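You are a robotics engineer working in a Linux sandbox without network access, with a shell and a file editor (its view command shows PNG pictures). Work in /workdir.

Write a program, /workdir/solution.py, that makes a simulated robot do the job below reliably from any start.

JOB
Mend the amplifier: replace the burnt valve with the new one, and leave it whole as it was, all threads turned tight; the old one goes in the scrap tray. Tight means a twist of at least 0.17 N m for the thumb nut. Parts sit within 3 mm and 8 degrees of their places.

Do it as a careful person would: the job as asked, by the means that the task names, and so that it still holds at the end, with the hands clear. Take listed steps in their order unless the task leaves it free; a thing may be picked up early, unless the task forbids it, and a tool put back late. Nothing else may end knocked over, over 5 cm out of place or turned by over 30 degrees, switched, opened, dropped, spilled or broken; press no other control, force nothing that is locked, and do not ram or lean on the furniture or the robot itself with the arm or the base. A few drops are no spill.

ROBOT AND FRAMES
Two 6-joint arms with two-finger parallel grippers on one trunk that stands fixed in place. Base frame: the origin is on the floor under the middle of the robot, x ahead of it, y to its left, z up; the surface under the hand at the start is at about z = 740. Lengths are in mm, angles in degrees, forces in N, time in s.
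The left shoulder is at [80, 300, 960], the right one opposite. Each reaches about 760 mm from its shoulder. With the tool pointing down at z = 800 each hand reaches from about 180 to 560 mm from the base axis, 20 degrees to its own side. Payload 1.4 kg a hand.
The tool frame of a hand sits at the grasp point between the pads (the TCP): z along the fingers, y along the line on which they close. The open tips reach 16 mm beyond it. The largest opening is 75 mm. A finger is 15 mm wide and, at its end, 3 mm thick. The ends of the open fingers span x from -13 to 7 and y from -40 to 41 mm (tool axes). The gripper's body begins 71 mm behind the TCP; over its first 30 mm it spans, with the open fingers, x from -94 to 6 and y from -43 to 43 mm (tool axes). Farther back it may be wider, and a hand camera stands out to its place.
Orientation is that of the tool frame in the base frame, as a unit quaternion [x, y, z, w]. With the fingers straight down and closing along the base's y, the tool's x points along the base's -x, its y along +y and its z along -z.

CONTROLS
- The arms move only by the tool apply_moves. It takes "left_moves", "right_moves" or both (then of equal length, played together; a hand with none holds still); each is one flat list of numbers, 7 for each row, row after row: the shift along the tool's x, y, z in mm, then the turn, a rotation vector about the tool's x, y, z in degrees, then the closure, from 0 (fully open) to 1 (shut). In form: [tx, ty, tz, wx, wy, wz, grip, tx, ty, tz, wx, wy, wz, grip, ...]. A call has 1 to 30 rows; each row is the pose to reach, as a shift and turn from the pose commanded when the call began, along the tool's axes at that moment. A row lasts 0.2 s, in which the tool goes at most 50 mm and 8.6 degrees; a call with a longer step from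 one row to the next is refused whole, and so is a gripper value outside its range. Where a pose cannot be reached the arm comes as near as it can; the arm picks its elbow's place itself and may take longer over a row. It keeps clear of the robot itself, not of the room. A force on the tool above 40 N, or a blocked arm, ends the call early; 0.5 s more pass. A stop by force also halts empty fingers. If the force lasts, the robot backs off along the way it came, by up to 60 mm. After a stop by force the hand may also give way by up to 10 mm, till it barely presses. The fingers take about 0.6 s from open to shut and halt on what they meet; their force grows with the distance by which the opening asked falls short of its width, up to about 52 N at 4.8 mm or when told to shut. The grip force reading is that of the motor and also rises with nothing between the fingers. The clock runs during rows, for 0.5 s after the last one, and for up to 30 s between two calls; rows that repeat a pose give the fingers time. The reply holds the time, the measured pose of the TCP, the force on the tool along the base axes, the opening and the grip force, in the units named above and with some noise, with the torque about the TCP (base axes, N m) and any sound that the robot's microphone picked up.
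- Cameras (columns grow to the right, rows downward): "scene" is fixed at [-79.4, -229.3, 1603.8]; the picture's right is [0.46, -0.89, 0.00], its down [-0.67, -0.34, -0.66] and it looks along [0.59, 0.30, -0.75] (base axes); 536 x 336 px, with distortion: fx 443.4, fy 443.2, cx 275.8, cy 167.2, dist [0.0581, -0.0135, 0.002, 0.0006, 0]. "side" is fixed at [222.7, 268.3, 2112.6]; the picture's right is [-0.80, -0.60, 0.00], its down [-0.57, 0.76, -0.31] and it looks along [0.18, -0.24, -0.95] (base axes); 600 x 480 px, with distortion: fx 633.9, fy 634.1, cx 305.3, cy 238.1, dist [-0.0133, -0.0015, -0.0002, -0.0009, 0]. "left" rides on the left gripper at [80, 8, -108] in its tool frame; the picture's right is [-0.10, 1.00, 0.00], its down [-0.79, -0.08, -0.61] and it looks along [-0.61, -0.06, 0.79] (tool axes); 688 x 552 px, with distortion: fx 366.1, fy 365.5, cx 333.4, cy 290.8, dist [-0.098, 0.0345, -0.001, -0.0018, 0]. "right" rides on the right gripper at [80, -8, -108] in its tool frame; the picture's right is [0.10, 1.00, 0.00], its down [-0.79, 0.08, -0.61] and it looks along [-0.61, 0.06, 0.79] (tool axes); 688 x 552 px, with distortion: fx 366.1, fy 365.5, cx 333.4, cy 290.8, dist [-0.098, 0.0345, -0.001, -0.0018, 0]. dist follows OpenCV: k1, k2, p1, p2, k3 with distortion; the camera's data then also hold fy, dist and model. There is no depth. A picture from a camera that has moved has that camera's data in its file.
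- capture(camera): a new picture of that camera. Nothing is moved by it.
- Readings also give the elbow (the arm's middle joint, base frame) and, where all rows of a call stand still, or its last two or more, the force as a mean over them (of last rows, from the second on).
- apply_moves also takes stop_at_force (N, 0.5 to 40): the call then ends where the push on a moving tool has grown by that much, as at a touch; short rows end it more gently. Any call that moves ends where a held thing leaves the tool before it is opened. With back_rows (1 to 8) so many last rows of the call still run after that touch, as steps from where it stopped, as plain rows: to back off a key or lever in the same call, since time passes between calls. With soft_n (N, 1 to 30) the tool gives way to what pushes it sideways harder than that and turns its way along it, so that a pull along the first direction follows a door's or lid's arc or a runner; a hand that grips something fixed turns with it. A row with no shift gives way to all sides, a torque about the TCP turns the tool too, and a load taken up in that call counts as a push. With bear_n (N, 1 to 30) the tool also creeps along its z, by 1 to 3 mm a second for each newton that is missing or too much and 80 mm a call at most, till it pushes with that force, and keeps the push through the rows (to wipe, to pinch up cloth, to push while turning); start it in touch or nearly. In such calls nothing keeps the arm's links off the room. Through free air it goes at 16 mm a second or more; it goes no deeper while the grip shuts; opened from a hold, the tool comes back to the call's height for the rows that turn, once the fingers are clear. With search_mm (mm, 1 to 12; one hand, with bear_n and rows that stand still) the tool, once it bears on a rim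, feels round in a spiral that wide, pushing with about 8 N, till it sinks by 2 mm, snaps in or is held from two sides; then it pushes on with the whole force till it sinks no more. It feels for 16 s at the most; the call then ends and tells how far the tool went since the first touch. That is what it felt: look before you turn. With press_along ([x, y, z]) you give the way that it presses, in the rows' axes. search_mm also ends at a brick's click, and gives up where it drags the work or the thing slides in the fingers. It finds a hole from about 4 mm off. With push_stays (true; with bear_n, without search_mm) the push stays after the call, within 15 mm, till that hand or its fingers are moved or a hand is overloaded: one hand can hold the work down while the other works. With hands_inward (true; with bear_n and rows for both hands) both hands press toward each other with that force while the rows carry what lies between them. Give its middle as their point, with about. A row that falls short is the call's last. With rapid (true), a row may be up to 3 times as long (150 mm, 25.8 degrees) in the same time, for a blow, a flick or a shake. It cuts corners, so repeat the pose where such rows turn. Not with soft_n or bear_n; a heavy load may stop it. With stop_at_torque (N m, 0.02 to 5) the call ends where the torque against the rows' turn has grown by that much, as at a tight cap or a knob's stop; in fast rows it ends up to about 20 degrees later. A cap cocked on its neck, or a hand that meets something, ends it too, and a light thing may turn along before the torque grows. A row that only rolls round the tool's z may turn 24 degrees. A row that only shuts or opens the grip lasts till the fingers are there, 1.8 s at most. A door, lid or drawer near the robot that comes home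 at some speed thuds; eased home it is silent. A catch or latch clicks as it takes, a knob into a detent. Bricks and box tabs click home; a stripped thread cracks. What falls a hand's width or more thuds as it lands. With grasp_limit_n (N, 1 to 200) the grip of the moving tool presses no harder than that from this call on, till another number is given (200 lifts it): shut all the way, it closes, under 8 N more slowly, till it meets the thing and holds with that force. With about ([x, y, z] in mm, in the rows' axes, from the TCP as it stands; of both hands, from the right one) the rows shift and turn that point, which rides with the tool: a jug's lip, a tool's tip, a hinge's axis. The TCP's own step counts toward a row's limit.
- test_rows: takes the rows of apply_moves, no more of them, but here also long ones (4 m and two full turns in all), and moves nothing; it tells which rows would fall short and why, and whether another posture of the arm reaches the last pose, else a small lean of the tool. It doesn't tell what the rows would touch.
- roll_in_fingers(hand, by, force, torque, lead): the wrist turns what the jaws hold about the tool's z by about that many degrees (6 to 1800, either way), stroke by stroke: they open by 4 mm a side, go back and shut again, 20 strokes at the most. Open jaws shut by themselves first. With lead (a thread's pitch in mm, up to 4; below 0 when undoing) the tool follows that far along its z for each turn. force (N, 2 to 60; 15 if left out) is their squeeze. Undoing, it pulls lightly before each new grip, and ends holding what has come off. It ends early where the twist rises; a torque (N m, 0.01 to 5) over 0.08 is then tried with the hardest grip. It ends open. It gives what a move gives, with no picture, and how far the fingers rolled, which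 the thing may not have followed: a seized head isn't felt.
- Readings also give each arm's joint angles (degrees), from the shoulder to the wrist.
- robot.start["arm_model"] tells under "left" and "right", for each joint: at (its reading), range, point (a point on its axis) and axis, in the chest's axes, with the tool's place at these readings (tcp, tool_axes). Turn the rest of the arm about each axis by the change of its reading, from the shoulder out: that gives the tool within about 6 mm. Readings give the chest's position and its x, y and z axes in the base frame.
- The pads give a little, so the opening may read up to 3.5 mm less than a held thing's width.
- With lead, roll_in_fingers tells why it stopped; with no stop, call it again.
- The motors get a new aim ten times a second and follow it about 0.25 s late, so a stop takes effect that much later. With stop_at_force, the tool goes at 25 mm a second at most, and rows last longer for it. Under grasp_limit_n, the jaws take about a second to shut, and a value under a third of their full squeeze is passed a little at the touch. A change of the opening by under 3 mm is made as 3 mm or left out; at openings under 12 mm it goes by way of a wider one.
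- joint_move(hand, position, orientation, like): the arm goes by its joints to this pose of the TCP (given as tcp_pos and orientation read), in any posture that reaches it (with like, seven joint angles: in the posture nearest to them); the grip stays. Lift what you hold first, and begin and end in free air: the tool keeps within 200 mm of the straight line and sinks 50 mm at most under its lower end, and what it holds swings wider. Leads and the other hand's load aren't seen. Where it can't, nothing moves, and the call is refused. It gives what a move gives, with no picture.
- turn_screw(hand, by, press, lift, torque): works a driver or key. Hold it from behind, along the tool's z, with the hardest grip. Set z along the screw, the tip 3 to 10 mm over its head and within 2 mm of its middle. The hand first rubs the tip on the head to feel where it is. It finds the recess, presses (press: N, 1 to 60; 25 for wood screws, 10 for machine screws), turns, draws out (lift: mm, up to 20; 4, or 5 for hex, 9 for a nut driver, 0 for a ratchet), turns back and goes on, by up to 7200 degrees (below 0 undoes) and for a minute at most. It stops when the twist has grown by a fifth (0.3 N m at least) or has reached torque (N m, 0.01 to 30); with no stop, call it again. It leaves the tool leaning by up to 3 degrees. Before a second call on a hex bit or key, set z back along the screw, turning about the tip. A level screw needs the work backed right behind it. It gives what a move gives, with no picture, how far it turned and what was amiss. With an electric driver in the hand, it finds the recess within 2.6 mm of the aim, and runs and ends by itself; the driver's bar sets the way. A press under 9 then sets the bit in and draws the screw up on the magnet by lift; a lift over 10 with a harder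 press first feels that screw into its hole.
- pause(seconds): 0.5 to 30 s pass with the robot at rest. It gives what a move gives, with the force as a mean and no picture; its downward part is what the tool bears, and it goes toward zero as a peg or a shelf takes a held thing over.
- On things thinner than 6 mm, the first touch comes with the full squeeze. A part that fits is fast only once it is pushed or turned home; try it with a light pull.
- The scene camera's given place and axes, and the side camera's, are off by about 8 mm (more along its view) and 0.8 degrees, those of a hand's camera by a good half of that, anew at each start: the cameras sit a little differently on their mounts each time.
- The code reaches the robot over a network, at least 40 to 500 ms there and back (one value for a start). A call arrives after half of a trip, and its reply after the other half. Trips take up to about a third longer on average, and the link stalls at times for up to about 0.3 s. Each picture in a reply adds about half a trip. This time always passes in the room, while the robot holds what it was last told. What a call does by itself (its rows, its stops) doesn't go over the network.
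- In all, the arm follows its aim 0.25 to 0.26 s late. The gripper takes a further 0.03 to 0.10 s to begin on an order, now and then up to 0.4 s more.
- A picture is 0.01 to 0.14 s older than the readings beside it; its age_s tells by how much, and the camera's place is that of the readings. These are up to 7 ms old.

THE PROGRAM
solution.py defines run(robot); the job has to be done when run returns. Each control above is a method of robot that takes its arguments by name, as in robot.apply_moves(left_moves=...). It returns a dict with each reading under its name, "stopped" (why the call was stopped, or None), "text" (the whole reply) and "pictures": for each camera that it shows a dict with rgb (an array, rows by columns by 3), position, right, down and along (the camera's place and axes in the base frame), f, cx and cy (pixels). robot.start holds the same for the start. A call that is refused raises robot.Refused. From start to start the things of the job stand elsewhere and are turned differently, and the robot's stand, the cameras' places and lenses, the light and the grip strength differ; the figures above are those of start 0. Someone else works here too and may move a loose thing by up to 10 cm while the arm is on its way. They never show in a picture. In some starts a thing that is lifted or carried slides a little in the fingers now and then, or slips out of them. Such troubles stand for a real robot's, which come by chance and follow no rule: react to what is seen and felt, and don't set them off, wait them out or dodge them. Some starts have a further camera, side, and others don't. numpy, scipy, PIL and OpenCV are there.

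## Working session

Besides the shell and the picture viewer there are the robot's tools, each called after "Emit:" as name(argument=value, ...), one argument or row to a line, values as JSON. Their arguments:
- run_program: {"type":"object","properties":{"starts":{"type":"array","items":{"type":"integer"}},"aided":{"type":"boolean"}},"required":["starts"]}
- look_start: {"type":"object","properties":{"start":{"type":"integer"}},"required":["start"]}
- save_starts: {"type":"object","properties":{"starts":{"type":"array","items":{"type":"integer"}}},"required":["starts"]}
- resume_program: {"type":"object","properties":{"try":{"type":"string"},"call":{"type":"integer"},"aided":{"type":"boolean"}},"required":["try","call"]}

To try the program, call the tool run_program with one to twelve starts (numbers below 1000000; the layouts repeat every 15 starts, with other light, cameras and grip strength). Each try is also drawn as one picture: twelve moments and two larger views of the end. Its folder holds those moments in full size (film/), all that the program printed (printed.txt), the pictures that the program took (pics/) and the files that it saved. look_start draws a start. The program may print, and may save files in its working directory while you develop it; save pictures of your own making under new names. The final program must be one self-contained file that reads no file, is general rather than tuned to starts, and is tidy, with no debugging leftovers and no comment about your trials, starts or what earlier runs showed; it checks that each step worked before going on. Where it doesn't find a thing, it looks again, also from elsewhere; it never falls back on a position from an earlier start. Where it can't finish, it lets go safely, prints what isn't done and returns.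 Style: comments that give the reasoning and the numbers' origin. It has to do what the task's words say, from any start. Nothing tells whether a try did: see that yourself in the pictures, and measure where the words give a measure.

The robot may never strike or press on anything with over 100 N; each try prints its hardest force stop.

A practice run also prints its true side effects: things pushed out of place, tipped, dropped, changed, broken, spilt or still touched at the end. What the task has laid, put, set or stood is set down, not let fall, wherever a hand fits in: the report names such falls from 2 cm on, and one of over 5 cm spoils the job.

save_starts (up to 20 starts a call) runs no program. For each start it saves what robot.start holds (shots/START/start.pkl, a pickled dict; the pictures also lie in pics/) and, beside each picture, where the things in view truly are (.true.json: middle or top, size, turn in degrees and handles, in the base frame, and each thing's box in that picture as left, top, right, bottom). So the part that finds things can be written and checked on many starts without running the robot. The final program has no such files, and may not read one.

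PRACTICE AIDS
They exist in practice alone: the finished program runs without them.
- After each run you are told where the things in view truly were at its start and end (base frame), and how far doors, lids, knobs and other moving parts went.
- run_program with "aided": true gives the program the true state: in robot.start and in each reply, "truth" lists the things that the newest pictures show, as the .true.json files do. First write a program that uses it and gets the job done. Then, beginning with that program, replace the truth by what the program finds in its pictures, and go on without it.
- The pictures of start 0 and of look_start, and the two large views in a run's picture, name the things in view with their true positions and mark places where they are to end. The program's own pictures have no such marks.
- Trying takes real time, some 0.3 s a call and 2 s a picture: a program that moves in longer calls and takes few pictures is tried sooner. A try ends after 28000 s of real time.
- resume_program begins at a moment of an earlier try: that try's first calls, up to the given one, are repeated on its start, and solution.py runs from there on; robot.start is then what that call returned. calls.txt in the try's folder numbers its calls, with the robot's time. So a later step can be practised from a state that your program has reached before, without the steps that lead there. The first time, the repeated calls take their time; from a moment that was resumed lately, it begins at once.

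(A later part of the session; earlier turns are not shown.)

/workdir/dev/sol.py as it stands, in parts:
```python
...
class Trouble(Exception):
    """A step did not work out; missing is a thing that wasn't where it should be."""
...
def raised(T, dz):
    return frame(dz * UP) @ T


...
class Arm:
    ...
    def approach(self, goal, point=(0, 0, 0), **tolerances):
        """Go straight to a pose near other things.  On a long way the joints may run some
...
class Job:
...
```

```bash
cd /workdir; cat dev/wrap.py; cat build.py; ls runs | tail -30
```

```text
# ======== development wrapper
import pickle as _pk, os as _os, time as _time, traceback as _tb
np.set_printoptions(precision=2, suppress=True, linewidth=200)
_W = dict(n=0, quiet=False, t=0, f=None, shown=0, truth=None)
KEEP = object()
def LOG(*a):
    if a and a[0] is KEEP:
        a[1].outline, a[1].weights = a[2:]; return
    if _W["f"] is None: _W["f"] = open("log.txt", "w")
    a = [round(float(x), 2) if isinstance(x, (float, np.floating)) else x for x in a]
    import builtins; builtins.print("[%d %.0fs]" % (_W["n"], _W["t"]), *a, file=_W["f"], flush=True)
def TRUTH(name):
    return [t for t in _W["truth"] or [] if name in t["name"]]
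def MINE(job):
    if "M" not in _W:
        c = [t for t in job.robot.start["truth"] if t["name"] == "valve cage"][0]
        M = job.room @ inv(placed(*c["centre"][:2], c["yaw"]))
        if not job.things: return M
        _W["M"] = M
    return _W["M"]
def TRUE(job, thing):
    """truth minus belief of a thing's centre, and both tilts"""
    name, centre = {"cage": ("valve cage", (0, 0, 860)), "nut": ("thumb nut", (0, 0, 7))}.get(thing.name, (thing.name, (0, 0, 32)))
    pose = job.arm.pose @ job.grasp if job.held is thing else thing.pose
    ts = [t for t in _W["truth"] or [] if name in t["name"] and "centre" in t]
    if not ts: return None
    off = lambda t: apply(MINE(job), t["centre"]) - apply(pose, centre)
    t = min(ts, key=lambda t: norm(off(t)))
    return "off %s z %d tilt %s/%.1f yaw %d/%d" % (off(t).round(1), t["centre"][2], t.get("tilt"), between(pose[:3, 2], UP), t["yaw"], bearing(pose[:2, 0]))
def SHOW(tag, view, found, *more):
    im = cv2.LUT(view.rgb[..., ::-1].copy(), (255 * (np.arange(256) / 255) ** .7).astype(np.uint8))
    cv2.drawContours(im, cv2.findContours(view.hidden, cv2.RETR_LIST, cv2.CHAIN_APPROX_SIMPLE)[0], -1, (120, 60, 0), 1)
    for f in (found,) + more:
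        if f:
            for p, w, s in zip(view.project(apply(f.motion, f.outline.points)), f.weights, f.seen):
                if s: cv2.circle(im, tuple(np.int32(p * 16)), 10, (0, 255, 0) if w > .25 else (255, 0, 255), -1, cv2.LINE_AA, 4)
    _os.makedirs("dbg", exist_ok=True); _W["shown"] += 1
    if found:
        px = view.project(apply(found.motion, found.outline.points)); c = (px.min(0) + px.max(0)) / 2; h = max((px.max(0) - px.min(0)).max() / 2 + 25, 60); k = 230 / h
        z = cv2.warpAffine(cv2.LUT(view.rgb[..., ::-1].copy(), (255 * (np.arange(256) / 255) ** .7).astype(np.uint8)), np.array([[k, 0, (h - c[0]) * k], [0, k, (h - c[1]) * k]]), (460, 460), flags=cv2.INTER_CUBIC)
        for p, w, s in zip((px - c + h) * k, found.weights, found.seen):
            if s: cv2.circle(z, tuple(np.int32(p * 16)), 16, (0, 255, 0) if w > .25 else (255, 0, 255), -1, cv2.LINE_AA, 4)
        cv2.putText(z, "%d %s %.2f" % (_W["n"], tag, found.quality), (3, 14), 0, .5, (0, 255, 255)); cv2.imwrite("dbg/z%04d_%03d.jpg" % (_W["n"], _W["shown"]), z, [1, 93])
    cv2.imwrite("dbg/%04d_%03d_%s.jpg" % (_W["n"], _W["shown"], tag), im, [1, 93])
def _watch(job, r):
    import copy
    arm = copy.copy(job.arm); arm.read(r); pose = arm.pose; last = _W.setdefault("last", {})
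    for t in r["truth"]:
        if "centre" not in t or t["name"] == "leaflet": continue
        c = apply(MINE(job), t["centre"]).round(1); name = t["name"]
        near = norm(c - pose[:3, 3]) < (90 if "cage" in name else 60)
        mine = job.held is not None and job.held.name in name and near
        if name == "thumb nut":
            mine = mine and norm(c - pose[:3, 3]) < 25
            if mine: name = "held nut"
            else:
                old = last.setdefault("nuts", [])
                if len(old) > 1 and not near and not any(norm(c - o) < 9 for o in old): LOG("EVENT nut at", c, "tilt", t.get("tilt"))
                old.append(c) if not any(norm(c - o) < 2 for o in old) else None
                continue
        rel = apply(inv(pose), c)
        if name in last:
            n, c0, rel0, mine0, near0, t0 = last[name]
            if mine and mine0 and _W["n"] - n < 4:
                if norm(rel - rel0) > 3 and arm.closure == 1: LOG("EVENT slide", name, (rel - rel0).round(1), "z", c[2], "tilt", t0.get("tilt"), t.get("tilt"))
            elif name != "held nut" and not mine0 and not mine and norm(c - c0) > (12 if near or near0 else 3): LOG("EVENT moved", name, c0, c, t0.get("yaw"), t.get("yaw"), "since", n, "hand", pose[:3, 3].round())
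            elif name != "held nut" and mine0 and not mine and norm(c - c0) > 19: LOG("EVENT fell", name, c0, c, t.get("tilt"))
        last[name] = (_W["n"], c, rel, mine, near, t)
class _Done(BaseException): pass
class _Robot:
    def __init__(s, robot, replay=None):
        s.robot, s.log = robot, []
        s.old = _pk.load(open("/workdir/runs/%s/log.pkl" % replay, "rb")) if replay else None
        s.start = s.old["start"] if replay else robot.start
        s.Refused = robot.Refused if robot else RuntimeError
        _W["truth"] = s.start.get("truth")
    def __getattr__(s, name):
        def call(**kw):
            _W["n"] += 1
            if s.robot is None:
                if _W["n"] > len(s.old["log"]): raise _Done()
                e = s.old["log"][_W["n"] - 1]
                if e["name"] != name: LOG("replay differs", e["name"], name); raise _Done()
                r = e["r"]
            else:
                try: r = getattr(s.robot, name)(**kw)
                except s.Refused as x: r = dict(refused=str(x))
            s.log.append(dict(name=name, kw=kw, r=r))
            if "refused" in r: LOG("REFUSED", name, r["refused"]); raise s.Refused(r["refused"])
            _W["t"] = r.get("time", _W["t"]); _W["truth"] = r.get("truth", _W["truth"])
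            x = [l for l in r["text"].split("\n") if not l.startswith(("left_", "right_", "chest", "time", "taken")) and "joints allow" not in l]
            if x: LOG("  TEXT", name, x)
            if "left_tcp_pos" in r and r.get("truth") and _W.get("job") and _W["job"].things: _watch(_W["job"], r)
            return r
        return call
def _freeze(job):
    seen = {}
    def f(x):
        if isinstance(x, (Arm, Thing)):
            if id(x) not in seen:
                seen[id(x)] = None
                seen[id(x)] = (type(x).__name__, {k: f(v) for k, v in x.__dict__.items() if k not in ("robot", "fixed_edges", "edge_points")})
            return ("@", id(x))
        if isinstance(x, Exception): return None
        if isinstance(x, list): return [f(v) for v in x]
        if isinstance(x, dict): return {k: f(v) for k, v in x.items() if k != "pictures"}
        return x
    return dict(job=f({k: v for k, v in job.__dict__.items() if k != "robot"}), seen=seen, n=_W["n"])
def _thaw(job, st):
    objs = {i: Arm(job.robot, d["hand"]) if c == "Arm" else Thing(d["name"], d["pose"]) for i, (c, d) in st["seen"].items()}
    def f(x):
        if isinstance(x, tuple) and len(x) == 2 and isinstance(x[0], str) and x[0] == "@": return objs[x[1]]
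        if isinstance(x, list): return [f(v) for v in x]
        if isinstance(x, dict): return {k: f(v) for k, v in x.items()}
        return x
    for i, (c, d) in st["seen"].items():
        if c == "Arm": d.setdefault("sure", True)
    for i, (c, d) in st["seen"].items(): objs[i].__dict__.update({k: f(v) for k, v in d.items() if c == "Arm" or k not in MODELS[d["name"]]})
    for o in objs.values():
        if isinstance(o, Arm):
            o.robot = job.robot
            if o.sent is None: o.sent, o.sure = o.q, False
    job.__dict__.update(f(st["job"])); _W["n"] = st["n"]
_run, _attempt, _look = run, Job.attempt, Job.look
def _save(job, tag):
    _pk.dump(dict(_freeze(job), k=_W["k"]), open("state_%s.pkl" % tag, "wb"))
def _marked_look(job):
    if "k" in _W: _save(job, "c%d" % _W["n"])
    return _look(job)
Job.look = _marked_look
_retrieve = Job.retrieve
def _marked_retrieve(job, thing):
    if "k" in _W: job.lose(thing); _save(job, "r%d" % _W["n"])
    return _retrieve(job, thing)
Job.retrieve = _marked_retrieve
def run(robot, replay=REPLAY, first=UPTO):
    if replay and "," in replay:
        i = [x.split("_")[1] for x in replay.split(",")].index(_os.path.basename(_os.getcwd()).split("_")[1])
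        replay, first = replay.split(",")[i], (str(first).split(",") * 20)[i]
    r = _Robot(robot, replay); t = _time.time()
    S = dict(k=-1, begin=0)
    def attempt(job, name, step, *args, **kw):
        S["k"] += 1; k = S["k"]
        if k == 0:
            _W["job"] = job
            if replay and str(first) != "0":
                st = _pk.load(open("/workdir/runs/%s/state_%s.pkl" % (replay, first), "rb"))
                _thaw(job, st); r.log = r.old["log"][:_W["n"]]; S["begin"] = st["k"] if "k" in st else int(first)
                _W["truth"] = r.log[-1]["r"].get("truth")
        if k < S["begin"]: return True
        if k >= LAST: raise _Done()
        _W["k"] = k; _save(job, k); LOG("STEP", k, name, "call", _W["n"], "real", _time.time() - t)
        if "_hook" in globals(): _hook(job, k)
        return _attempt(job, name, step, *args, **kw)
    Job.attempt = attempt
    def _print(*a):
        import sys, builtins
        x = sys.exc_info()[1]
        if isinstance(x, Trouble): LOG("TROUBLE", x, [f.name for f in _tb.extract_tb(x.__traceback__)][1:])
        elif x: LOG("CRASH", _tb.format_exc())
        else: LOG("PRINT", *a)
        builtins.print(*a)
    globals()["print"] = _print
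    try: _run(r)
    except _Done: LOG("replay ends")
    except Trouble as x: print(x)
    except Exception: LOG(_tb.format_exc()); print(_tb.format_exc()[-600:])
    finally:
        LOG("real time", _time.time() - t)
        if robot: _pk.dump(dict(start=r.start, log=r.log), open("log.pkl", "wb"))
"""build.py [RUN K [LAST]] -> dev solution.py (restoring RUN's state before step K; RUN '-' = none); build.py final ; build.py off RUN K -> offline replay in /workdir/off"""
import sys,glob,ast,os,shutil,pickle
src=''.join(open(f).read() for f in sorted(glob.glob('/workdir/src/*.py')))
a=sys.argv[1:]
def dev(rep,k,last=99): return src+(open('/workdir/dev/exp%s.py'%os.environ['EXP']).read() if os.environ.get('EXP') else '')+open('/workdir/dev/wrap.py').read().replace('REPLAY',repr(rep)).replace('UPTO',repr(k)).replace('LAST',str(last))
if a[:1]==['final']:
    lines=src.split('\n');drop=set()
    for n in ast.walk(ast.parse(src)):
        if isinstance(n,ast.Expr) and isinstance(n.value,ast.Call) and getattr(n.value.func,'id','') in('LOG','SHOW'): drop|=set(range(n.lineno-1,n.end_lineno))
    out='\n'.join(l for i,l in enumerate(lines) if i not in drop);ast.parse(out);assert 'TRUTH' not in out and 'TRUE(' not in out
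    open('/workdir/solution.py','w').write(out)
elif a[:1]==['off']:
    shutil.rmtree('/workdir/off',ignore_errors=True);os.makedirs('/workdir/off');os.chdir('/workdir/off')
    open('off.py','w').write(dev(a[1],a[2] if a[2:] else 0));import runpy;runpy.run_path('off.py')['run'](None)
else:
    rep=a[0] if a and a[0]!='-' else None
    open('/workdir/solution.py','w').write(dev(rep,a[1] if a else 0,int(a[2]) if a[2:] else 99))
    for r,k in zip(rep.split(','),a[1].split(',')*20) if rep else []: print('resume',r,'call',pickle.load(open('/workdir/runs/%s/state_%s.pkl'%(r,k),'rb'))['n'])
os.environ.pop('EXP',0);open('/workdir/dev/sol.py','w').write(dev(None,0))
043_start66
043_start68
043_start69
044_start47
045_start48
046_start75
046_start76
046_start79
046_start85
046_start86
046_start87
047_start75
048_start75
049_start87
050_start85
051_start49
052_start76
053_start86
054_start105
054_start106
054_start107
054_start108
054_start109
054_start110
055_start108
055_start109
055_start111
055_start112
055_start113
055_start114
```

```bash
cd /workdir; cat > dev/exp3.py <<'EOF'

# ==== experiment: the first keyed insertion fails
_insert = Job.insert
_once = []
def _failing(job, seat, entry, tip, **kw):
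    if kw.get("keyed") and not _once:
        _once.append(1)
        job.arm.approach(raised(seat, entry + 4) @ inv(job.grasp), level=1, height=1.6, turn=1, tries=2)
        raise Trouble("forced: doesn't go in")
    return _insert(job, seat, entry, tip, **kw)
Job.insert = _failing
EOF
EXP=3 python3 build.py 055_start108,055_start111,055_start113 8,8,8 9
```

```text
resume 055_start108 call 312
resume 055_start111 call 307
resume 055_start113 call 359
```

Emit:
resume_program(
  try="055_start108",
  call=312,
  aided=true,
)

```text
start 108: the program ran to its end; ended at 1053 s after 104 calls; force stops 0; side effects: none; picture: runs/056_start108/film.png
truly, at the start (base frame, mm): valve cage middle [471.0, 130.0, 860.0], turned -90.0 degrees; preamp valve middle [471.0, 190.0, 821.0], turned -90.0 degrees; new valve middle [363.0, 336.0, 755.0], turned -65.0 degrees; rectifier valve middle [471.0, 70.0, 826.0], turned -90.0 degrees; thumb nut middle [471.0, 231.0, 897.0], turned -90.0 degrees; thumb nut middle [471.0, 29.0, 897.0], turned -90.0 degrees; burnt valve middle [471.0, 130.0, 831.0], turned -90.0 degrees; amp scrap top [587.0, 348.0, 744.0], turned -104.0 degrees; cream bobbin middle [477.0, -246.0, 746.0], turned -90.0 degrees; black bobbin middle [477.0, -364.0, 746.0], turned -90.0 degrees; amplifier volume knob middle [426.0, 120.0, 775.0], turned to -135.0 degrees (shut -135.0, open 135.0); amplifier chassis middle [503.0, 130.0, 822.0], turned -90.0 degrees; scrap tray middle [587.0, 348.0, 753.0], turned -104.0 degrees; brass base plate middle [490.0, -108.0, 760.0], turned -90.0 degrees; amplifier tone knob middle [426.0, 72.0, 775.0], turned to -135.0 degrees (shut -135.0, open 135.0); red bar magnet middle [559.0, -108.0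, 752.0], turned -90.0 degrees
truly, at the end (base frame, mm): valve cage middle [258.0, 157.0, 804.0], turned -90.0 degrees; preamp valve middle [471.0, 190.0, 821.0], turned -90.0 degrees; new valve middle [471.0, 130.0, 831.0], turned -89.0 degrees; rectifier valve middle [471.0, 70.0, 826.0], turned -90.0 degrees; thumb nut middle [343.0, 147.0, 747.0], turned -74.0 degrees; thumb nut middle [422.0, -79.0, 747.0], turned -107.0 degrees; burnt valve middle [601.0, 341.0, 759.0], turned -95.0 degrees; amp scrap top [587.0, 348.0, 744.0], turned -104.0 degrees; amplifier chassis middle [503.0, 130.0, 822.0], turned -90.0 degrees; amplifier volume knob middle [426.0, 120.0, 775.0], turned to -135.0 degrees (shut -135.0, open 135.0); amplifier tone knob middle [426.0, 72.0, 775.0], turned to -135.0 degrees (shut -135.0, open 135.0); cream bobbin middle [477.0, -246.0, 746.0], turned -90.0 degrees; black bobbin middle [477.0, -364.0, 746.0], turned -90.0 degrees; brass base plate middle [490.0, -108.0, 760.0], turned -90.0 degrees; red bar magnet middle [559.0, -108.0, 752.0], turned -90.0 degrees; scrap tray middle [587.0, 348.0, 753.0], turned -104.0 degrees
truly, parts that move: amplifier volume knob turns from -135 (shut) to 135 (open) degrees: -135 at the start, -135 to -135 on the way, -135 at the end; amplifier tone knob turns from -135 (shut) to 135 (open) degrees: -135 at the start, -135 to -135 on the way, -135 at the end
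fitting the new valve: forced: doesn't go in
```

Emit:
resume_program(
  try="055_start111",
  call=307,
  aided=true,
)

```text
start 111: the program ran to its end; ended at 1028 s after 89 calls; force stops 0; side effects: none; picture: runs/057_start111/film.png
truly, at the start (base frame, mm): valve cage middle [425.0, -170.0, 860.0], turned -135.0 degrees; preamp valve middle [467.0, -128.0, 821.0], turned -135.0 degrees; new valve middle [345.0, -95.0, 755.0], turned 157.0 degrees; rectifier valve middle [383.0, -213.0, 826.0], turned -135.0 degrees; thumb nut middle [496.0, -99.0, 897.0], turned -135.0 degrees; thumb nut middle [354.0, -242.0, 897.0], turned -135.0 degrees; burnt valve middle [425.0, -170.0, 831.0], turned -135.0 degrees; amp scrap top [641.0, -47.0, 744.0], turned -164.0 degrees; amplifier chassis middle [448.0, -193.0, 822.0], turned -135.0 degrees; amplifier tone knob middle [352.0, -180.0, 775.0], turned to -135.0 degrees (shut -135.0, open 135.0); red bar magnet middle [319.0, -401.0, 752.0], turned -135.0 degrees; amplifier volume knob middle [386.0, -146.0, 775.0], turned to -135.0 degrees (shut -135.0, open 135.0); brass base plate middle [270.0, -352.0, 760.0], turned -135.0 degrees; blue bar magnet middle [349.0, -431.0, 752.0], turned -135.0 degrees; bass pickup cover middle [395.0, -482.0, 750.0], turned -135.0 degrees; cream bobbin middle [163.0, -441.0, 746.0], turned -135.0 degrees
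truly, at the end (base frame, mm): valve cage middle [263.0, -119.0, 804.0], turned -105.0 degrees; preamp valve middle [467.0, -128.0, 821.0], turned -135.0 degrees; new valve middle [425.0, -170.0, 831.0], turned -132.0 degrees; rectifier valve middle [383.0, -213.0, 826.0], turned -135.0 degrees; thumb nut middle [451.0, 15.0, 747.0], turned -55.0 degrees; thumb nut middle [377.0, -62.0, 747.0], turned -20.0 degrees; burnt valve middle [645.0, -41.0, 759.0], turned 168.0 degrees; amp scrap top [641.0, -47.0, 744.0], turned -164.0 degrees; amplifier volume knob middle [386.0, -146.0, 775.0], turned to -135.0 degrees (shut -135.0, open 135.0); amplifier chassis middle [448.0, -193.0, 822.0], turned -135.0 degrees; amplifier tone knob middle [352.0, -180.0, 775.0], turned to -135.0 degrees (shut -135.0, open 135.0); brass base plate middle [270.0, -352.0, 760.0], turned -135.0 degrees; red bar magnet middle [319.0, -401.0, 752.0], turned -135.0 degrees; scrap tray middle [641.0, -47.0, 753.0], turned -164.0 degrees; blue bar magnet middle [349.0, -431.0, 752.0], turned -135.0 degrees; bass pickup cover middle [395.0, -482.0, 750.0], turned -135.0 degrees
truly, parts that move: amplifier tone knob turns from -135 (shut) to 135 (open) degrees: -135 at the start, -135 to -135 on the way, -135 at the end; amplifier volume knob turns from -135 (shut) to 135 (open) degrees: -135 at the start, -135 to -135 on the way, -135 at the end
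fitting the new valve: forced: doesn't go in
```

```bash
cd /workdir; cut -c1-200 runs/056_start108/log.txt | grep -v "^\[[0-9]* [0-9]*s\]    " | head -70; echo ------; grep -n "TROUBLE\|STEP\|peck\|grip\|hold" runs/057_start111/log.txt | cut -c1-220
```

```text
[312 0s] STEP 8 fitting the new valve call 312 real 0.06
[314 868s]   match new valve (0.3, 69, array([-1.03,  3.54, -0.01, -0.01, -0.08,  0.  ]), 2.9)
[314 868s]   line 189 0.92 116 True
[314 868s]   line noted off [ 1.2 -3.3 -0.8] z 792 tilt 0/0.1 yaw 154/152
[314 868s]   hold new valve 0.92 (array([ 2.71, -3.73, 62.83]), array([-0.2 ,  0.28, -0.94]))
[317 872s]   match new valve (0.29, 66, array([ 0.83, -2.23,  0.27, -0.04,  0.09,  0.  ]), 2.3)
[320 878s]   settle 1 [ 0.77  0.08 -0.99  0.01 -0.14 -0.13]
[321 879s]   grip new valve 27.5
[323 882s]   match new valve (0.44, 72, array([-0.28,  2.55,  1.54, -1.43, -0.28,  0.02]), 0.6)
[323 882s]   truth off [ 1.3 -0.7 -1.7] z 816 tilt 0/0.5 yaw 154/152
[327 892s]   match new valve (0.41, 67, array([-2.12, -1.6 ,  0.95,  1.22, -1.83, -0.01]), 0.7)
[327 892s]   truth off [ 1.4  0.  -0.7] z 851 tilt 0/0.0 yaw -88/-90
[327 892s]   line 0 1.51 116 True
[327 892s]   line noted off [ 1.4  0.  -0.7] z 851 tilt 0/0.0 yaw -88/-90
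[327 892s]   match chassis (0.33, 275, array([-0.72,  0.28,  0.03,  0.14, -0.03,  0.14]), 1.2)
[328 894s]   settle 0 [0.05 0.86 0.41 0.15 0.15 0.13]
[328 894s] TROUBLE forced: doesn't go in ['fit_valve', '_failing']
[334 914s]   match new valve (0.45, 68, array([-1.42,  0.16,  0.61, -0.14, -0.74,  0.01]), 0.4)
[334 914s]   truth off [ 1.6 -0.9 -1.1] z 813 tilt 0/0.1 yaw -119/-120
[334 914s]   match stand (0.6, 99, array([ 0.73,  0.18,  0.51, -0.  , -0.02,  0.17]), 1.4)
[339 922s]   settle 4 [ 1.72 -0.04  0.55 -0.06 -0.41 -0.05]
[341 926s]   peck [0. 0.] [-1.72  0.04 14.45] [-0.43  0.07  8.84] [-2.07  0.04  0.48] off [ 1.5 -0.7 -1. ] z 792 tilt 1/0.5 yaw -119/-120
[342 928s]   lower [-1.98  0.04  0.05  0.04  0.43  0.04] [-0.8, 1.2, 7.8] off [ 1.5 -0.7 -0.6] z 792 tilt 1/0.4 yaw -119/-120
[346 932s]   match new valve (0.34, 70, array([-0.34, -0.17, -0.17,  0.03, -0.02,  0.  ]), 0.5)
[347 932s]   match new valve (0.34, 69, array([-0.06,  0.04, -0.13,  0.02, -0.02,  0.  ]), 0.1)
[349 936s]   match new valve (0.37, 69, array([-0.14,  0.09, -0.04, -0.01, -0.02,  0.  ]), 0.2)
[349 936s]   line 359 1.35 116 True
[349 936s]   line noted off [ 0.3 -0.7 -0.2] z 792 tilt 0/0.1 yaw -119/-121
[349 936s]   hold new valve 0.94 (array([ 1.97, -2.72, 63.53]), array([-0.1 ,  0.14, -0.98]))
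[352 939s]   match new valve (0.28, 61, array([-0.18, -0.16, -0.02,  0.03, -0.02,  0.  ]), 0.3)
[354 944s]   settle 0 [-0.15 -0.07 -0.67  0.    0.02 -0.13]
[355 945s]   grip new valve 27.5
[357 948s]   match new valve (0.53, 80, array([-2.54, -0.11,  2.85, -0.01, -0.84, -0.  ]), 0.7)
[357 948s]   truth off [ 1.8 -0.5  0.1] z 816 tilt 0/0.1 yaw -119/-121
[361 960s]   match new valve (0.48, 73, array([-2.51, -1.79,  2.7 ,  0.95, -1.46, -0.  ]), 0.9)
[361 960s]   truth off [ 0.4 -0.2  0.5] z 855 tilt 0/0.0 yaw -89/-90
[361 960s]   line 1 1.46 116 True
[361 960s]   line noted off [ 0.4 -0.2  0.5] z 855 tilt 0/0.0 yaw -89/-90
[361 960s]   match chassis (0.36, 313, array([-0.72,  0.14, -0.13,  0.16,  0.  ,  0.15]), 1.2)
[366 968s]   settle 3 [ 0.22 -0.12  0.97 -0.42  0.12 -0.69]
[368 972s]   peck [0. 0.] [-0.22  0.12 14.03] [-0.15 -0.08 13.5 ] [-0.16 -0.09 13.29] off [ 1.  -0.9  0.8] z 845 tilt 1/0.6 yaw -88/-89
[373 980s]   settle 3 [0.13 0.24 1.11 0.26 0.01 0.09]
[375 983s]   peck [0.97 0.83] [ 0.84  0.59 13.89] [ 0.69  0.66 13.57] [ 0.49  0.75 12.99] off [ 1.2 -0.2  1.1] z 845 tilt 0/0.1 yaw -89/-90
[378 988s]   settle 1 [ 0.18 -0.01  0.89  0.16 -0.23  0.69]
[380 992s]   peck [-1.2  -0.98] [-1.39 -0.97 14.11] [-1.21 -1.04 13.55] [-1.44 -1.01 13.08] off [ 1.  -0.4  1. ] z 845 tilt 0/0.2 yaw -90/-91
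[386 1001s]   settle 4 [-0.27  0.01 -2.49  0.04  0.18 -0.03]
[388 1005s]   peck [ 0.96 -0.96] [ 1.22 -0.97 17.49] [ 0.79 -0.71 13.65] [ 0.49 -0.58 13.21] off [1.4 0.2 0.9] z 845 tilt 0/0.2 yaw -89/-90
[391 1010s]   settle 1 [-0.1   0.45  0.6  -0.14  0.    0.15]
[393 1013s]   peck [-1.1   0.92] [-1.01  0.47 14.4 ] [-1.87  0.86 12.95] [-1.55  0.72 12.88] off [ 0.3 -0.9  1.2] z 845 tilt 0/0.3 yaw -89/-90
[397 1020s]   settle 2 [-0.2  -0.3  -1.16 -0.46  0.08  0.28]
[399 1024s]   peck [2.43 0.55] [ 2.64  0.84 16.16] [ 1.9   1.54 13.57] [ 1.6   1.67 13.23] off [ 1.1 -0.6  0.9] z 845 tilt 1/0.8 yaw -89/-90
[402 1028s]   settle 1 [ 0.39  0.44  0.8  -0.2   0.09 -0.82]
[404 1032s]   peck [0.3 1.6] [-0.08  1.16 14.2 ] [ 0.3   1.   13.72] [-0.12  1.18 12.98] off [ 1.  -0.3  1.2] z 845 tilt 0/0.4 yaw -88/-89
[407 1036s]   settle 1 [ 0.04 -0.01 -1.46  0.45 -0.18  0.03]
[409 1041s]   peck [ 0.18 -2.18] [ 0.14 -2.17 16.46] [ 0.3  -2.18 10.68] [-0.51 -1.76  0.98] off [ 1.  -0.8  0.2] z 832 tilt 0/0.5 yaw -89/-90
[411 1044s]   push 8 [-0.92 -1.48 -0.66 -0.3   0.55 -0.02] [-1.5, 1.8, 12.3] 27.5 off [ 1.4 -1.   1.8] z 832 tilt 0/0.6 yaw -89/-90
[412 1046s]   push 15 [-1.31 -1.32 -2.17 -0.25  0.67 -0.02] [-0.3, -0.4, 19.3] 27.5 off [ 1.7 -1.1  3.3] z 832 tilt 0/0.7 yaw -89/-90
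[413 1048s]   TEXT apply_moves ['heard: snap']
[413 1048s]   push 20 [-1.83 -1.67 -4.3  -0.23  0.72 -0.09] [-2.3, 1.0, 23.9] 27.5 off [ 2.2 -0.8  4.4] z 831 tilt 0/0.7 yaw -89/-90
[414 1050s] EVENT slide new valve [1.4 1.3 3.2] z 831.0 tilt 0 0
[416 1053s] replay ends
[416 1053s] real time 114.38
------
1:[307 0s] STEP 8 fitting the new valve call 307 real 0.1
13:[321 871s]   grip new valve 28.2
18:[329 890s]   hold new valve 0.83 (array([ 3.84, -4.26, 61.93]), array([-0.33,  0.37, -0.87]))
21:[335 900s]   grip new valve 27.6
30:[344 924s] TROUBLE forced: doesn't go in ['fit_valve', '_failing']
35:[356 954s]   peck [0. 0.] [ 0.22  0.38 15.99] [-1.81 -1.01 10.4 ] [-2.26 -1.31  9.63] off [0.4 0.4 0.9] z 803 tilt 1/0.5 yaw -146/-150
37:[364 967s]   peck [0.81 0.56] [ 1.74  1.22 12.66] [-0.22 -0.15  7.47] [-0.45 -0.38 -0.82] off [0.4 0.3 0.3] z 792 tilt 1/0.8 yaw -146/-151
44:[372 977s]   hold new valve 0.83 (array([ 3.84, -4.26, 61.93]), array([-0.33,  0.37, -0.87]))
47:[379 988s]   grip new valve 27.6
56:[389 1015s]   peck [0. 0.] [ 0.34 -0.22 14.74] [-0.11 -0.96  8.66] [-0.51 -1.39  2.68] off [-0.3  0.2 -0.1] z 834 tilt 1/0.6 yaw -131/-135
```

```bash
cd /workdir; python3 build.py; cat dev/ev.sh; df -h /workdir | tail -1; du -sh runs
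```

```text
#!/bin/bash
for d in /workdir/runs/$1*; do echo "== $(basename $d)"; grep -e TROUBLE -e CRASH -e "EVENT [nmf]" -e retrieved -e "EXP [df]" $2 $d/log.txt | sed "s/np.float64//g; s/array//g; s/  */ /g; s/the arm stopped: stopped in//; s/; the commanded pose is now the measured one//; s/(the readings.*stop)//; s/'//g" | cut -c1-${W:-170}; done
/dev/vda        252G   15G   67G  19% /
13G	runs
```

Emit:
run_program(
  starts=[205,206,207,208,209,210],
  aided=true,
)

```text
start 205: the program ran to its end; ended at 1683 s after 638 calls; force stops 0; side effects: none; picture: runs/058_start205/film.png
truly, at the start (base frame, mm): valve cage middle [425.0, -170.0, 860.0], turned -135.0 degrees; preamp valve middle [467.0, -128.0, 821.0], turned -135.0 degrees; new valve middle [402.0, -28.0, 755.0], turned -163.0 degrees; rectifier valve middle [383.0, -213.0, 826.0], turned -135.0 degrees; thumb nut middle [496.0, -99.0, 897.0], turned -135.0 degrees; thumb nut middle [354.0, -242.0, 897.0], turned -135.0 degrees; burnt valve middle [425.0, -170.0, 831.0], turned -135.0 degrees; amp scrap top [542.0, 54.0, 744.0], turned 94.0 degrees; amplifier chassis middle [448.0, -193.0, 822.0], turned -135.0 degrees; amplifier tone knob middle [352.0, -180.0, 775.0], turned to -135.0 degrees (shut -135.0, open 135.0); red bar magnet middle [319.0, -401.0, 752.0], turned -135.0 degrees; blue bar magnet middle [349.0, -431.0, 752.0], turned -135.0 degrees; brass base plate middle [270.0, -352.0, 760.0], turned -135.0 degrees; amplifier volume knob middle [386.0, -146.0, 775.0], turned to -135.0 degrees (shut -135.0, open 135.0); bass pickup cover middle [395.0, -482.0, 750.0], turned -135.0 degrees; cream bobbin middle [163.0, -441.0, 746.0], turned -135.0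 degrees
truly, at the end (base frame, mm): valve cage middle [425.0, -171.0, 860.0], turned -135.0 degrees; preamp valve middle [467.0, -128.0, 821.0], turned -135.0 degrees; new valve middle [425.0, -170.0, 831.0], turned -132.0 degrees; rectifier valve middle [383.0, -213.0, 826.0], turned -135.0 degrees; thumb nut middle [496.0, -99.0, 897.0], turned -158.0 degrees; thumb nut middle [354.0, -242.0, 897.0], turned -100.0 degrees; burnt valve middle [550.0, 52.0, 759.0], turned 127.0 degrees; amp scrap top [542.0, 54.0, 744.0], turned 94.0 degrees; brass base plate middle [270.0, -352.0, 760.0], turned -135.0 degrees; amplifier tone knob middle [352.0, -180.0, 775.0], turned to -135.0 degrees (shut -135.0, open 135.0); red bar magnet middle [319.0, -401.0, 752.0], turned -135.0 degrees; blue bar magnet middle [349.0, -431.0, 752.0], turned -135.0 degrees; amplifier chassis middle [448.0, -193.0, 822.0], turned -135.0 degrees; amplifier volume knob middle [386.0, -146.0, 775.0], turned to -135.0 degrees (shut -135.0, open 135.0); bass pickup cover middle [395.0, -482.0, 750.0], turned -135.0 degrees; cream bobbin middle [163.0, -441.0, 746.0], turned -135.0 degrees
truly, parts that move: amplifier tone knob turns from -135 (shut) to 135 (open) degrees: -135 at the start, -135 to -135 on the way, -135 at the end; amplifier volume knob turns from -135 (shut) to 135 (open) degrees: -135 at the start, -135 to -135 on the way, -135 at the end
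a nut is tight at 0.46 N m
a nut is tight at 0.35 N m
The amplifier is mended.

start 206: the program ran to its end; ended at 1985 s after 834 calls; force stops 0; side effects: none; picture: runs/058_start206/film.png
truly, at the start (base frame, mm): valve cage middle [425.0, -170.0, 860.0], turned -135.0 degrees; preamp valve middle [467.0, -128.0, 821.0], turned -135.0 degrees; new valve middle [537.0, 53.0, 755.0], turned 32.0 degrees; rectifier valve middle [383.0, -213.0, 826.0], turned -135.0 degrees; thumb nut middle [496.0, -99.0, 897.0], turned -135.0 degrees; thumb nut middle [354.0, -242.0, 897.0], turned -135.0 degrees; burnt valve middle [425.0, -170.0, 831.0], turned -135.0 degrees; amp scrap top [684.0, -104.0, 744.0], turned -156.0 degrees; amplifier chassis middle [448.0, -193.0, 822.0], turned -135.0 degrees; amplifier tone knob middle [352.0, -180.0, 775.0], turned to -135.0 degrees (shut -135.0, open 135.0); red bar magnet middle [319.0, -401.0, 752.0], turned -135.0 degrees; amplifier volume knob middle [386.0, -146.0, 775.0], turned to -135.0 degrees (shut -135.0, open 135.0); brass base plate middle [270.0, -352.0, 760.0], turned -135.0 degrees; blue bar magnet middle [349.0, -431.0, 752.0], turned -135.0 degrees; bass pickup cover middle [395.0, -482.0, 750.0], turned -135.0 degrees; cream bobbin middle [163.0, -441.0, 746.0], turned -135.0 degrees
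truly, at the end (base frame, mm): valve cage middle [424.0, -170.0, 860.0], turned -135.0 degrees; preamp valve middle [467.0, -128.0, 821.0], turned -135.0 degrees; new valve middle [425.0, -170.0, 831.0], turned -134.0 degrees; rectifier valve middle [383.0, -213.0, 826.0], turned -135.0 degrees; thumb nut middle [496.0, -99.0, 897.0], turned 148.0 degrees; thumb nut middle [354.0, -242.0, 897.0], turned -87.0 degrees; burnt valve middle [700.0, -113.0, 759.0], turned 19.0 degrees; amp scrap top [684.0, -104.0, 744.0], turned -156.0 degrees; amplifier tone knob middle [352.0, -180.0, 775.0], turned to -135.0 degrees (shut -135.0, open 135.0); brass base plate middle [270.0, -352.0, 760.0], turned -135.0 degrees; red bar magnet middle [319.0, -401.0, 752.0], turned -135.0 degrees; amplifier chassis middle [448.0, -193.0, 822.0], turned -135.0 degrees; blue bar magnet middle [349.0, -431.0, 752.0], turned -135.0 degrees; amplifier volume knob middle [386.0, -146.0, 775.0], turned to -135.0 degrees (shut -135.0, open 135.0); bass pickup cover middle [395.0, -482.0, 750.0], turned -135.0 degrees; cream bobbin middle [163.0, -441.0, 746.0], turned -135.0 degrees
truly, parts that move: amplifier tone knob turns from -135 (shut) to 135 (open) degrees: -135 at the start, -135 to -135 on the way, -135 at the end; amplifier volume knob turns from -135 (shut) to 135 (open) degrees: -135 at the start, -135 to -135 on the way, -135 at the end
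a nut is tight at 0.36 N m
screwing on a nut: the nut is not where it should be
a nut is tight at 0.33 N m
The amplifier is mended.

start 207: the program ran to its end; ended at 1417 s after 546 calls; force stops 0; side effects: none; picture: runs/058_start207/film.png
truly, at the start (base frame, mm): valve cage middle [421.0, 180.0, 860.0], turned -90.0 degrees; preamp valve middle [421.0, 240.0, 821.0], turned -90.0 degrees; new valve middle [346.0, 298.0, 755.0], turned 174.0 degrees; rectifier valve middle [421.0, 120.0, 826.0], turned -90.0 degrees; thumb nut middle [421.0, 281.0, 897.0], turned -90.0 degrees; thumb nut middle [421.0, 79.0, 897.0], turned -90.0 degrees; burnt valve middle [421.0, 180.0, 831.0], turned -90.0 degrees; amp scrap top [557.0, 405.0, 744.0], turned -85.0 degrees; black bobbin middle [427.0, -314.0, 746.0], turned -90.0 degrees; cream bobbin middle [427.0, -196.0, 746.0], turned -90.0 degrees; amplifier volume knob middle [376.0, 170.0, 775.0], turned to -135.0 degrees (shut -135.0, open 135.0); amplifier chassis middle [453.0, 180.0, 822.0], turned -90.0 degrees; amplifier tone knob middle [376.0, 122.0, 775.0], turned to -135.0 degrees (shut -135.0, open 135.0); brass base plate middle [440.0, -58.0, 760.0], turned -90.0 degrees; red bar magnet middle [509.0, -58.0, 752.0], turned -90.0 degrees; scrap tray middle [557.0, 405.0, 753.0], turned -85.0 degrees
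truly, at the end (base frame, mm): valve cage middle [420.0, 180.0, 860.0], turned -90.0 degrees; preamp valve middle [421.0, 240.0, 821.0], turned -90.0 degrees; new valve middle [421.0, 180.0, 831.0], turned -90.0 degrees; rectifier valve middle [421.0, 120.0, 826.0], turned -90.0 degrees; thumb nut middle [421.0, 281.0, 897.0], turned -55.0 degrees; thumb nut middle [421.0, 79.0, 897.0], turned 148.0 degrees; burnt valve middle [565.0, 404.0, 759.0], turned -107.0 degrees; amp scrap top [557.0, 405.0, 744.0], turned -85.0 degrees; black bobbin middle [427.0, -314.0, 746.0], turned -90.0 degrees; amplifier volume knob middle [376.0, 170.0, 775.0], turned to -135.0 degrees (shut -135.0, open 135.0); cream bobbin middle [427.0, -196.0, 746.0], turned -90.0 degrees; amplifier chassis middle [453.0, 180.0, 822.0], turned -90.0 degrees; amplifier tone knob middle [376.0, 122.0, 775.0], turned to -135.0 degrees (shut -135.0, open 135.0); brass base plate middle [440.0, -58.0, 760.0], turned -90.0 degrees; scrap tray middle [557.0, 405.0, 753.0], turned -85.0 degrees; red bar magnet middle [509.0, -58.0, 752.0], turned -90.0 degrees
truly, parts that move: amplifier volume knob turns from -135 (shut) to 135 (open) degrees: -135 at the start, -135 to -135 on the way, -135 at the end; amplifier tone knob turns from -135 (shut) to 135 (open) degrees: -135 at the start, -135 to -135 on the way, -135 at the end
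a nut is tight at 0.30 N m
a nut is tight at 0.49 N m
The amplifier is mended.

start 208: the program ran to its end; ended at 1660 s after 679 calls; force stops 0; side effects: none; picture: runs/058_start208/film.png
truly, at the start (base frame, mm): valve cage middle [425.0, -170.0, 860.0], turned -135.0 degrees; preamp valve middle [467.0, -128.0, 821.0], turned -135.0 degrees; new valve middle [516.0, 58.0, 755.0], turned -18.0 degrees; rectifier valve middle [383.0, -213.0, 826.0], turned -135.0 degrees; thumb nut middle [496.0, -99.0, 897.0], turned -135.0 degrees; thumb nut middle [354.0, -242.0, 897.0], turned -135.0 degrees; burnt valve middle [425.0, -170.0, 831.0], turned -135.0 degrees; amp scrap top [365.0, -39.0, 744.0], turned 108.0 degrees; amplifier chassis middle [448.0, -193.0, 822.0], turned -135.0 degrees; amplifier tone knob middle [352.0, -180.0, 775.0], turned to -135.0 degrees (shut -135.0, open 135.0); red bar magnet middle [319.0, -401.0, 752.0], turned -135.0 degrees; brass base plate middle [270.0, -352.0, 760.0], turned -135.0 degrees; blue bar magnet middle [349.0, -431.0, 752.0], turned -135.0 degrees; amplifier volume knob middle [386.0, -146.0, 775.0], turned to -135.0 degrees (shut -135.0, open 135.0); bass pickup cover middle [395.0, -482.0, 750.0], turned -135.0 degrees; scrap tray middle [365.0, -39.0, 753.0], turned 108.0 degrees
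truly, at the end (base frame, mm): valve cage middle [424.0, -171.0, 860.0], turned -135.0 degrees; preamp valve middle [467.0, -128.0, 821.0], turned -135.0 degrees; new valve middle [425.0, -170.0, 831.0], turned -135.0 degrees; rectifier valve middle [383.0, -213.0, 826.0], turned -135.0 degrees; thumb nut middle [496.0, -99.0, 897.0], turned -159.0 degrees; thumb nut middle [354.0, -242.0, 897.0], turned -101.0 degrees; burnt valve middle [368.0, -32.0, 759.0], turned 126.0 degrees; amp scrap top [365.0, -39.0, 744.0], turned 108.0 degrees; brass base plate middle [270.0, -352.0, 760.0], turned -135.0 degrees; amplifier tone knob middle [352.0, -180.0, 775.0], turned to -135.0 degrees (shut -135.0, open 135.0); red bar magnet middle [319.0, -401.0, 752.0], turned -135.0 degrees; blue bar magnet middle [349.0, -431.0, 752.0], turned -135.0 degrees; amplifier chassis middle [448.0, -193.0, 822.0], turned -135.0 degrees; amplifier volume knob middle [386.0, -146.0, 775.0], turned to -135.0 degrees (shut -135.0, open 135.0); bass pickup cover middle [395.0, -482.0, 750.0], turned -135.0 degrees; cream bobbin middle [163.0, -441.0, 746.0], turned -135.0 degrees
truly, parts that move: amplifier tone knob turns from -135 (shut) to 135 (open) degrees: -135 at the start, -135 to -135 on the way, -135 at the end; amplifier volume knob turns from -135 (shut) to 135 (open) degrees: -135 at the start, -135 to -135 on the way, -135 at the end
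a nut is tight at 0.36 N m
a nut is tight at 0.38 N m
The amplifier is mended.

start 209: the program ran to its end; ended at 1845 s after 679 calls; force stops 0; side effects: none; picture: runs/058_start209/film.png
truly, at the start (base frame, mm): valve cage middle [425.0, -170.0, 860.0], turned -135.0 degrees; preamp valve middle [467.0, -128.0, 821.0], turned -135.0 degrees; new valve middle [403.0, -17.0, 755.0], turned 137.0 degrees; rectifier valve middle [383.0, -213.0, 826.0], turned -135.0 degrees; thumb nut middle [496.0, -99.0, 897.0], turned -135.0 degrees; thumb nut middle [354.0, -242.0, 897.0], turned -135.0 degrees; burnt valve middle [425.0, -170.0, 831.0], turned -135.0 degrees; amp scrap top [632.0, -56.0, 744.0], turned -161.0 degrees; amplifier chassis middle [448.0, -193.0, 822.0], turned -135.0 degrees; amplifier tone knob middle [352.0, -180.0, 775.0], turned to -135.0 degrees (shut -135.0, open 135.0); red bar magnet middle [319.0, -401.0, 752.0], turned -135.0 degrees; brass base plate middle [270.0, -352.0, 760.0], turned -135.0 degrees; blue bar magnet middle [349.0, -431.0, 752.0], turned -135.0 degrees; amplifier volume knob middle [386.0, -146.0, 775.0], turned to -135.0 degrees (shut -135.0, open 135.0); bass pickup cover middle [395.0, -482.0, 750.0], turned -135.0 degrees; cream bobbin middle [163.0, -441.0, 746.0], turned -135.0 degrees
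truly, at the end (base frame, mm): valve cage middle [424.0, -170.0, 860.0], turned -135.0 degrees; preamp valve middle [467.0, -128.0, 821.0], turned -135.0 degrees; new valve middle [425.0, -170.0, 831.0], turned -136.0 degrees; rectifier valve middle [383.0, -213.0, 826.0], turned -135.0 degrees; thumb nut middle [496.0, -99.0, 897.0], turned 167.0 degrees; thumb nut middle [354.0, -242.0, 897.0], turned -97.0 degrees; burnt valve middle [636.0, -46.0, 759.0], turned 168.0 degrees; amp scrap top [632.0, -56.0, 744.0], turned -161.0 degrees; brass base plate middle [270.0, -352.0, 760.0], turned -135.0 degrees; amplifier tone knob middle [352.0, -180.0, 775.0], turned to -135.0 degrees (shut -135.0, open 135.0); red bar magnet middle [319.0, -401.0, 752.0], turned -135.0 degrees; amplifier volume knob middle [386.0, -146.0, 775.0], turned to -135.0 degrees (shut -135.0, open 135.0); blue bar magnet middle [349.0, -431.0, 752.0], turned -135.0 degrees; amplifier chassis middle [448.0, -193.0, 822.0], turned -135.0 degrees; cream bobbin middle [163.0, -441.0, 746.0], turned -135.0 degrees; bass pickup cover middle [395.0, -482.0, 750.0], turned -135.0 degrees
truly, parts that move: amplifier tone knob turns from -135 (shut) to 135 (open) degrees: -135 at the start, -135 to -135 on the way, -135 at the end; amplifier volume knob turns from -135 (shut) to 135 (open) degrees: -135 at the start, -135 to -135 on the way, -135 at the end
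a nut is tight at 0.30 N m
a nut is tight at 0.30 N m
The amplifier is mended.

start 210: the program ran to its end; ended at 1678 s after 697 calls; force stops 0; side effects: none; picture: runs/058_start210/film.png
truly, at the start (base frame, mm): valve cage middle [425.0, -170.0, 860.0], turned -135.0 degrees; preamp valve middle [467.0, -128.0, 821.0], turned -135.0 degrees; new valve middle [414.0, -79.0, 755.0], turned 144.0 degrees; rectifier valve middle [383.0, -213.0, 826.0], turned -135.0 degrees; thumb nut middle [496.0, -99.0, 897.0], turned -135.0 degrees; thumb nut middle [354.0, -242.0, 897.0], turned -135.0 degrees; burnt valve middle [425.0, -170.0, 831.0], turned -135.0 degrees; amp scrap top [660.0, -9.0, 744.0], turned 168.0 degrees; amplifier chassis middle [448.0, -193.0, 822.0], turned -135.0 degrees; amplifier tone knob middle [352.0, -180.0, 775.0], turned to -135.0 degrees (shut -135.0, open 135.0); red bar magnet middle [319.0, -401.0, 752.0], turned -135.0 degrees; blue bar magnet middle [349.0, -431.0, 752.0], turned -135.0 degrees; brass base plate middle [270.0, -352.0, 760.0], turned -135.0 degrees; amplifier volume knob middle [386.0, -146.0, 775.0], turned to -135.0 degrees (shut -135.0, open 135.0); bass pickup cover middle [395.0, -482.0, 750.0], turned -135.0 degrees; cream bobbin middle [163.0, -441.0, 746.0], turned -135.0 degrees
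truly, at the end (base frame, mm): valve cage middle [424.0, -171.0, 860.0], turned -135.0 degrees; preamp valve middle [467.0, -128.0, 821.0], turned -135.0 degrees; new valve middle [425.0, -170.0, 831.0], turned -136.0 degrees; rectifier valve middle [383.0, -213.0, 826.0], turned -135.0 degrees; thumb nut middle [496.0, -99.0, 897.0], turned -154.0 degrees; thumb nut middle [354.0, -242.0, 897.0], turned -77.0 degrees; burnt valve middle [671.0, -6.0, 759.0], turned 167.0 degrees; amp scrap top [660.0, -9.0, 744.0], turned 168.0 degrees; brass base plate middle [270.0, -352.0, 760.0], turned -135.0 degrees; amplifier tone knob middle [352.0, -180.0, 775.0], turned to -135.0 degrees (shut -135.0, open 135.0); red bar magnet middle [319.0, -401.0, 752.0], turned -135.0 degrees; amplifier chassis middle [448.0, -193.0, 822.0], turned -135.0 degrees; amplifier volume knob middle [386.0, -146.0, 775.0], turned to -135.0 degrees (shut -135.0, open 135.0); blue bar magnet middle [349.0, -431.0, 752.0], turned -135.0 degrees; bass pickup cover middle [395.0, -482.0, 750.0], turned -135.0 degrees; cream bobbin middle [163.0, -441.0, 746.0], turned -135.0 degrees
truly, parts that move: amplifier tone knob turns from -135 (shut) to 135 (open) degrees: -135 at the start, -135 to -135 on the way, -135 at the end; amplifier volume knob turns from -135 (shut) to 135 (open) degrees: -135 at the start, -135 to -135 on the way, -135 at the end
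a nut is tight at 0.48 N m
screwing on a nut: the nut is not where it should be
a nut is tight at 0.32 N m
The amplifier is mended.
```

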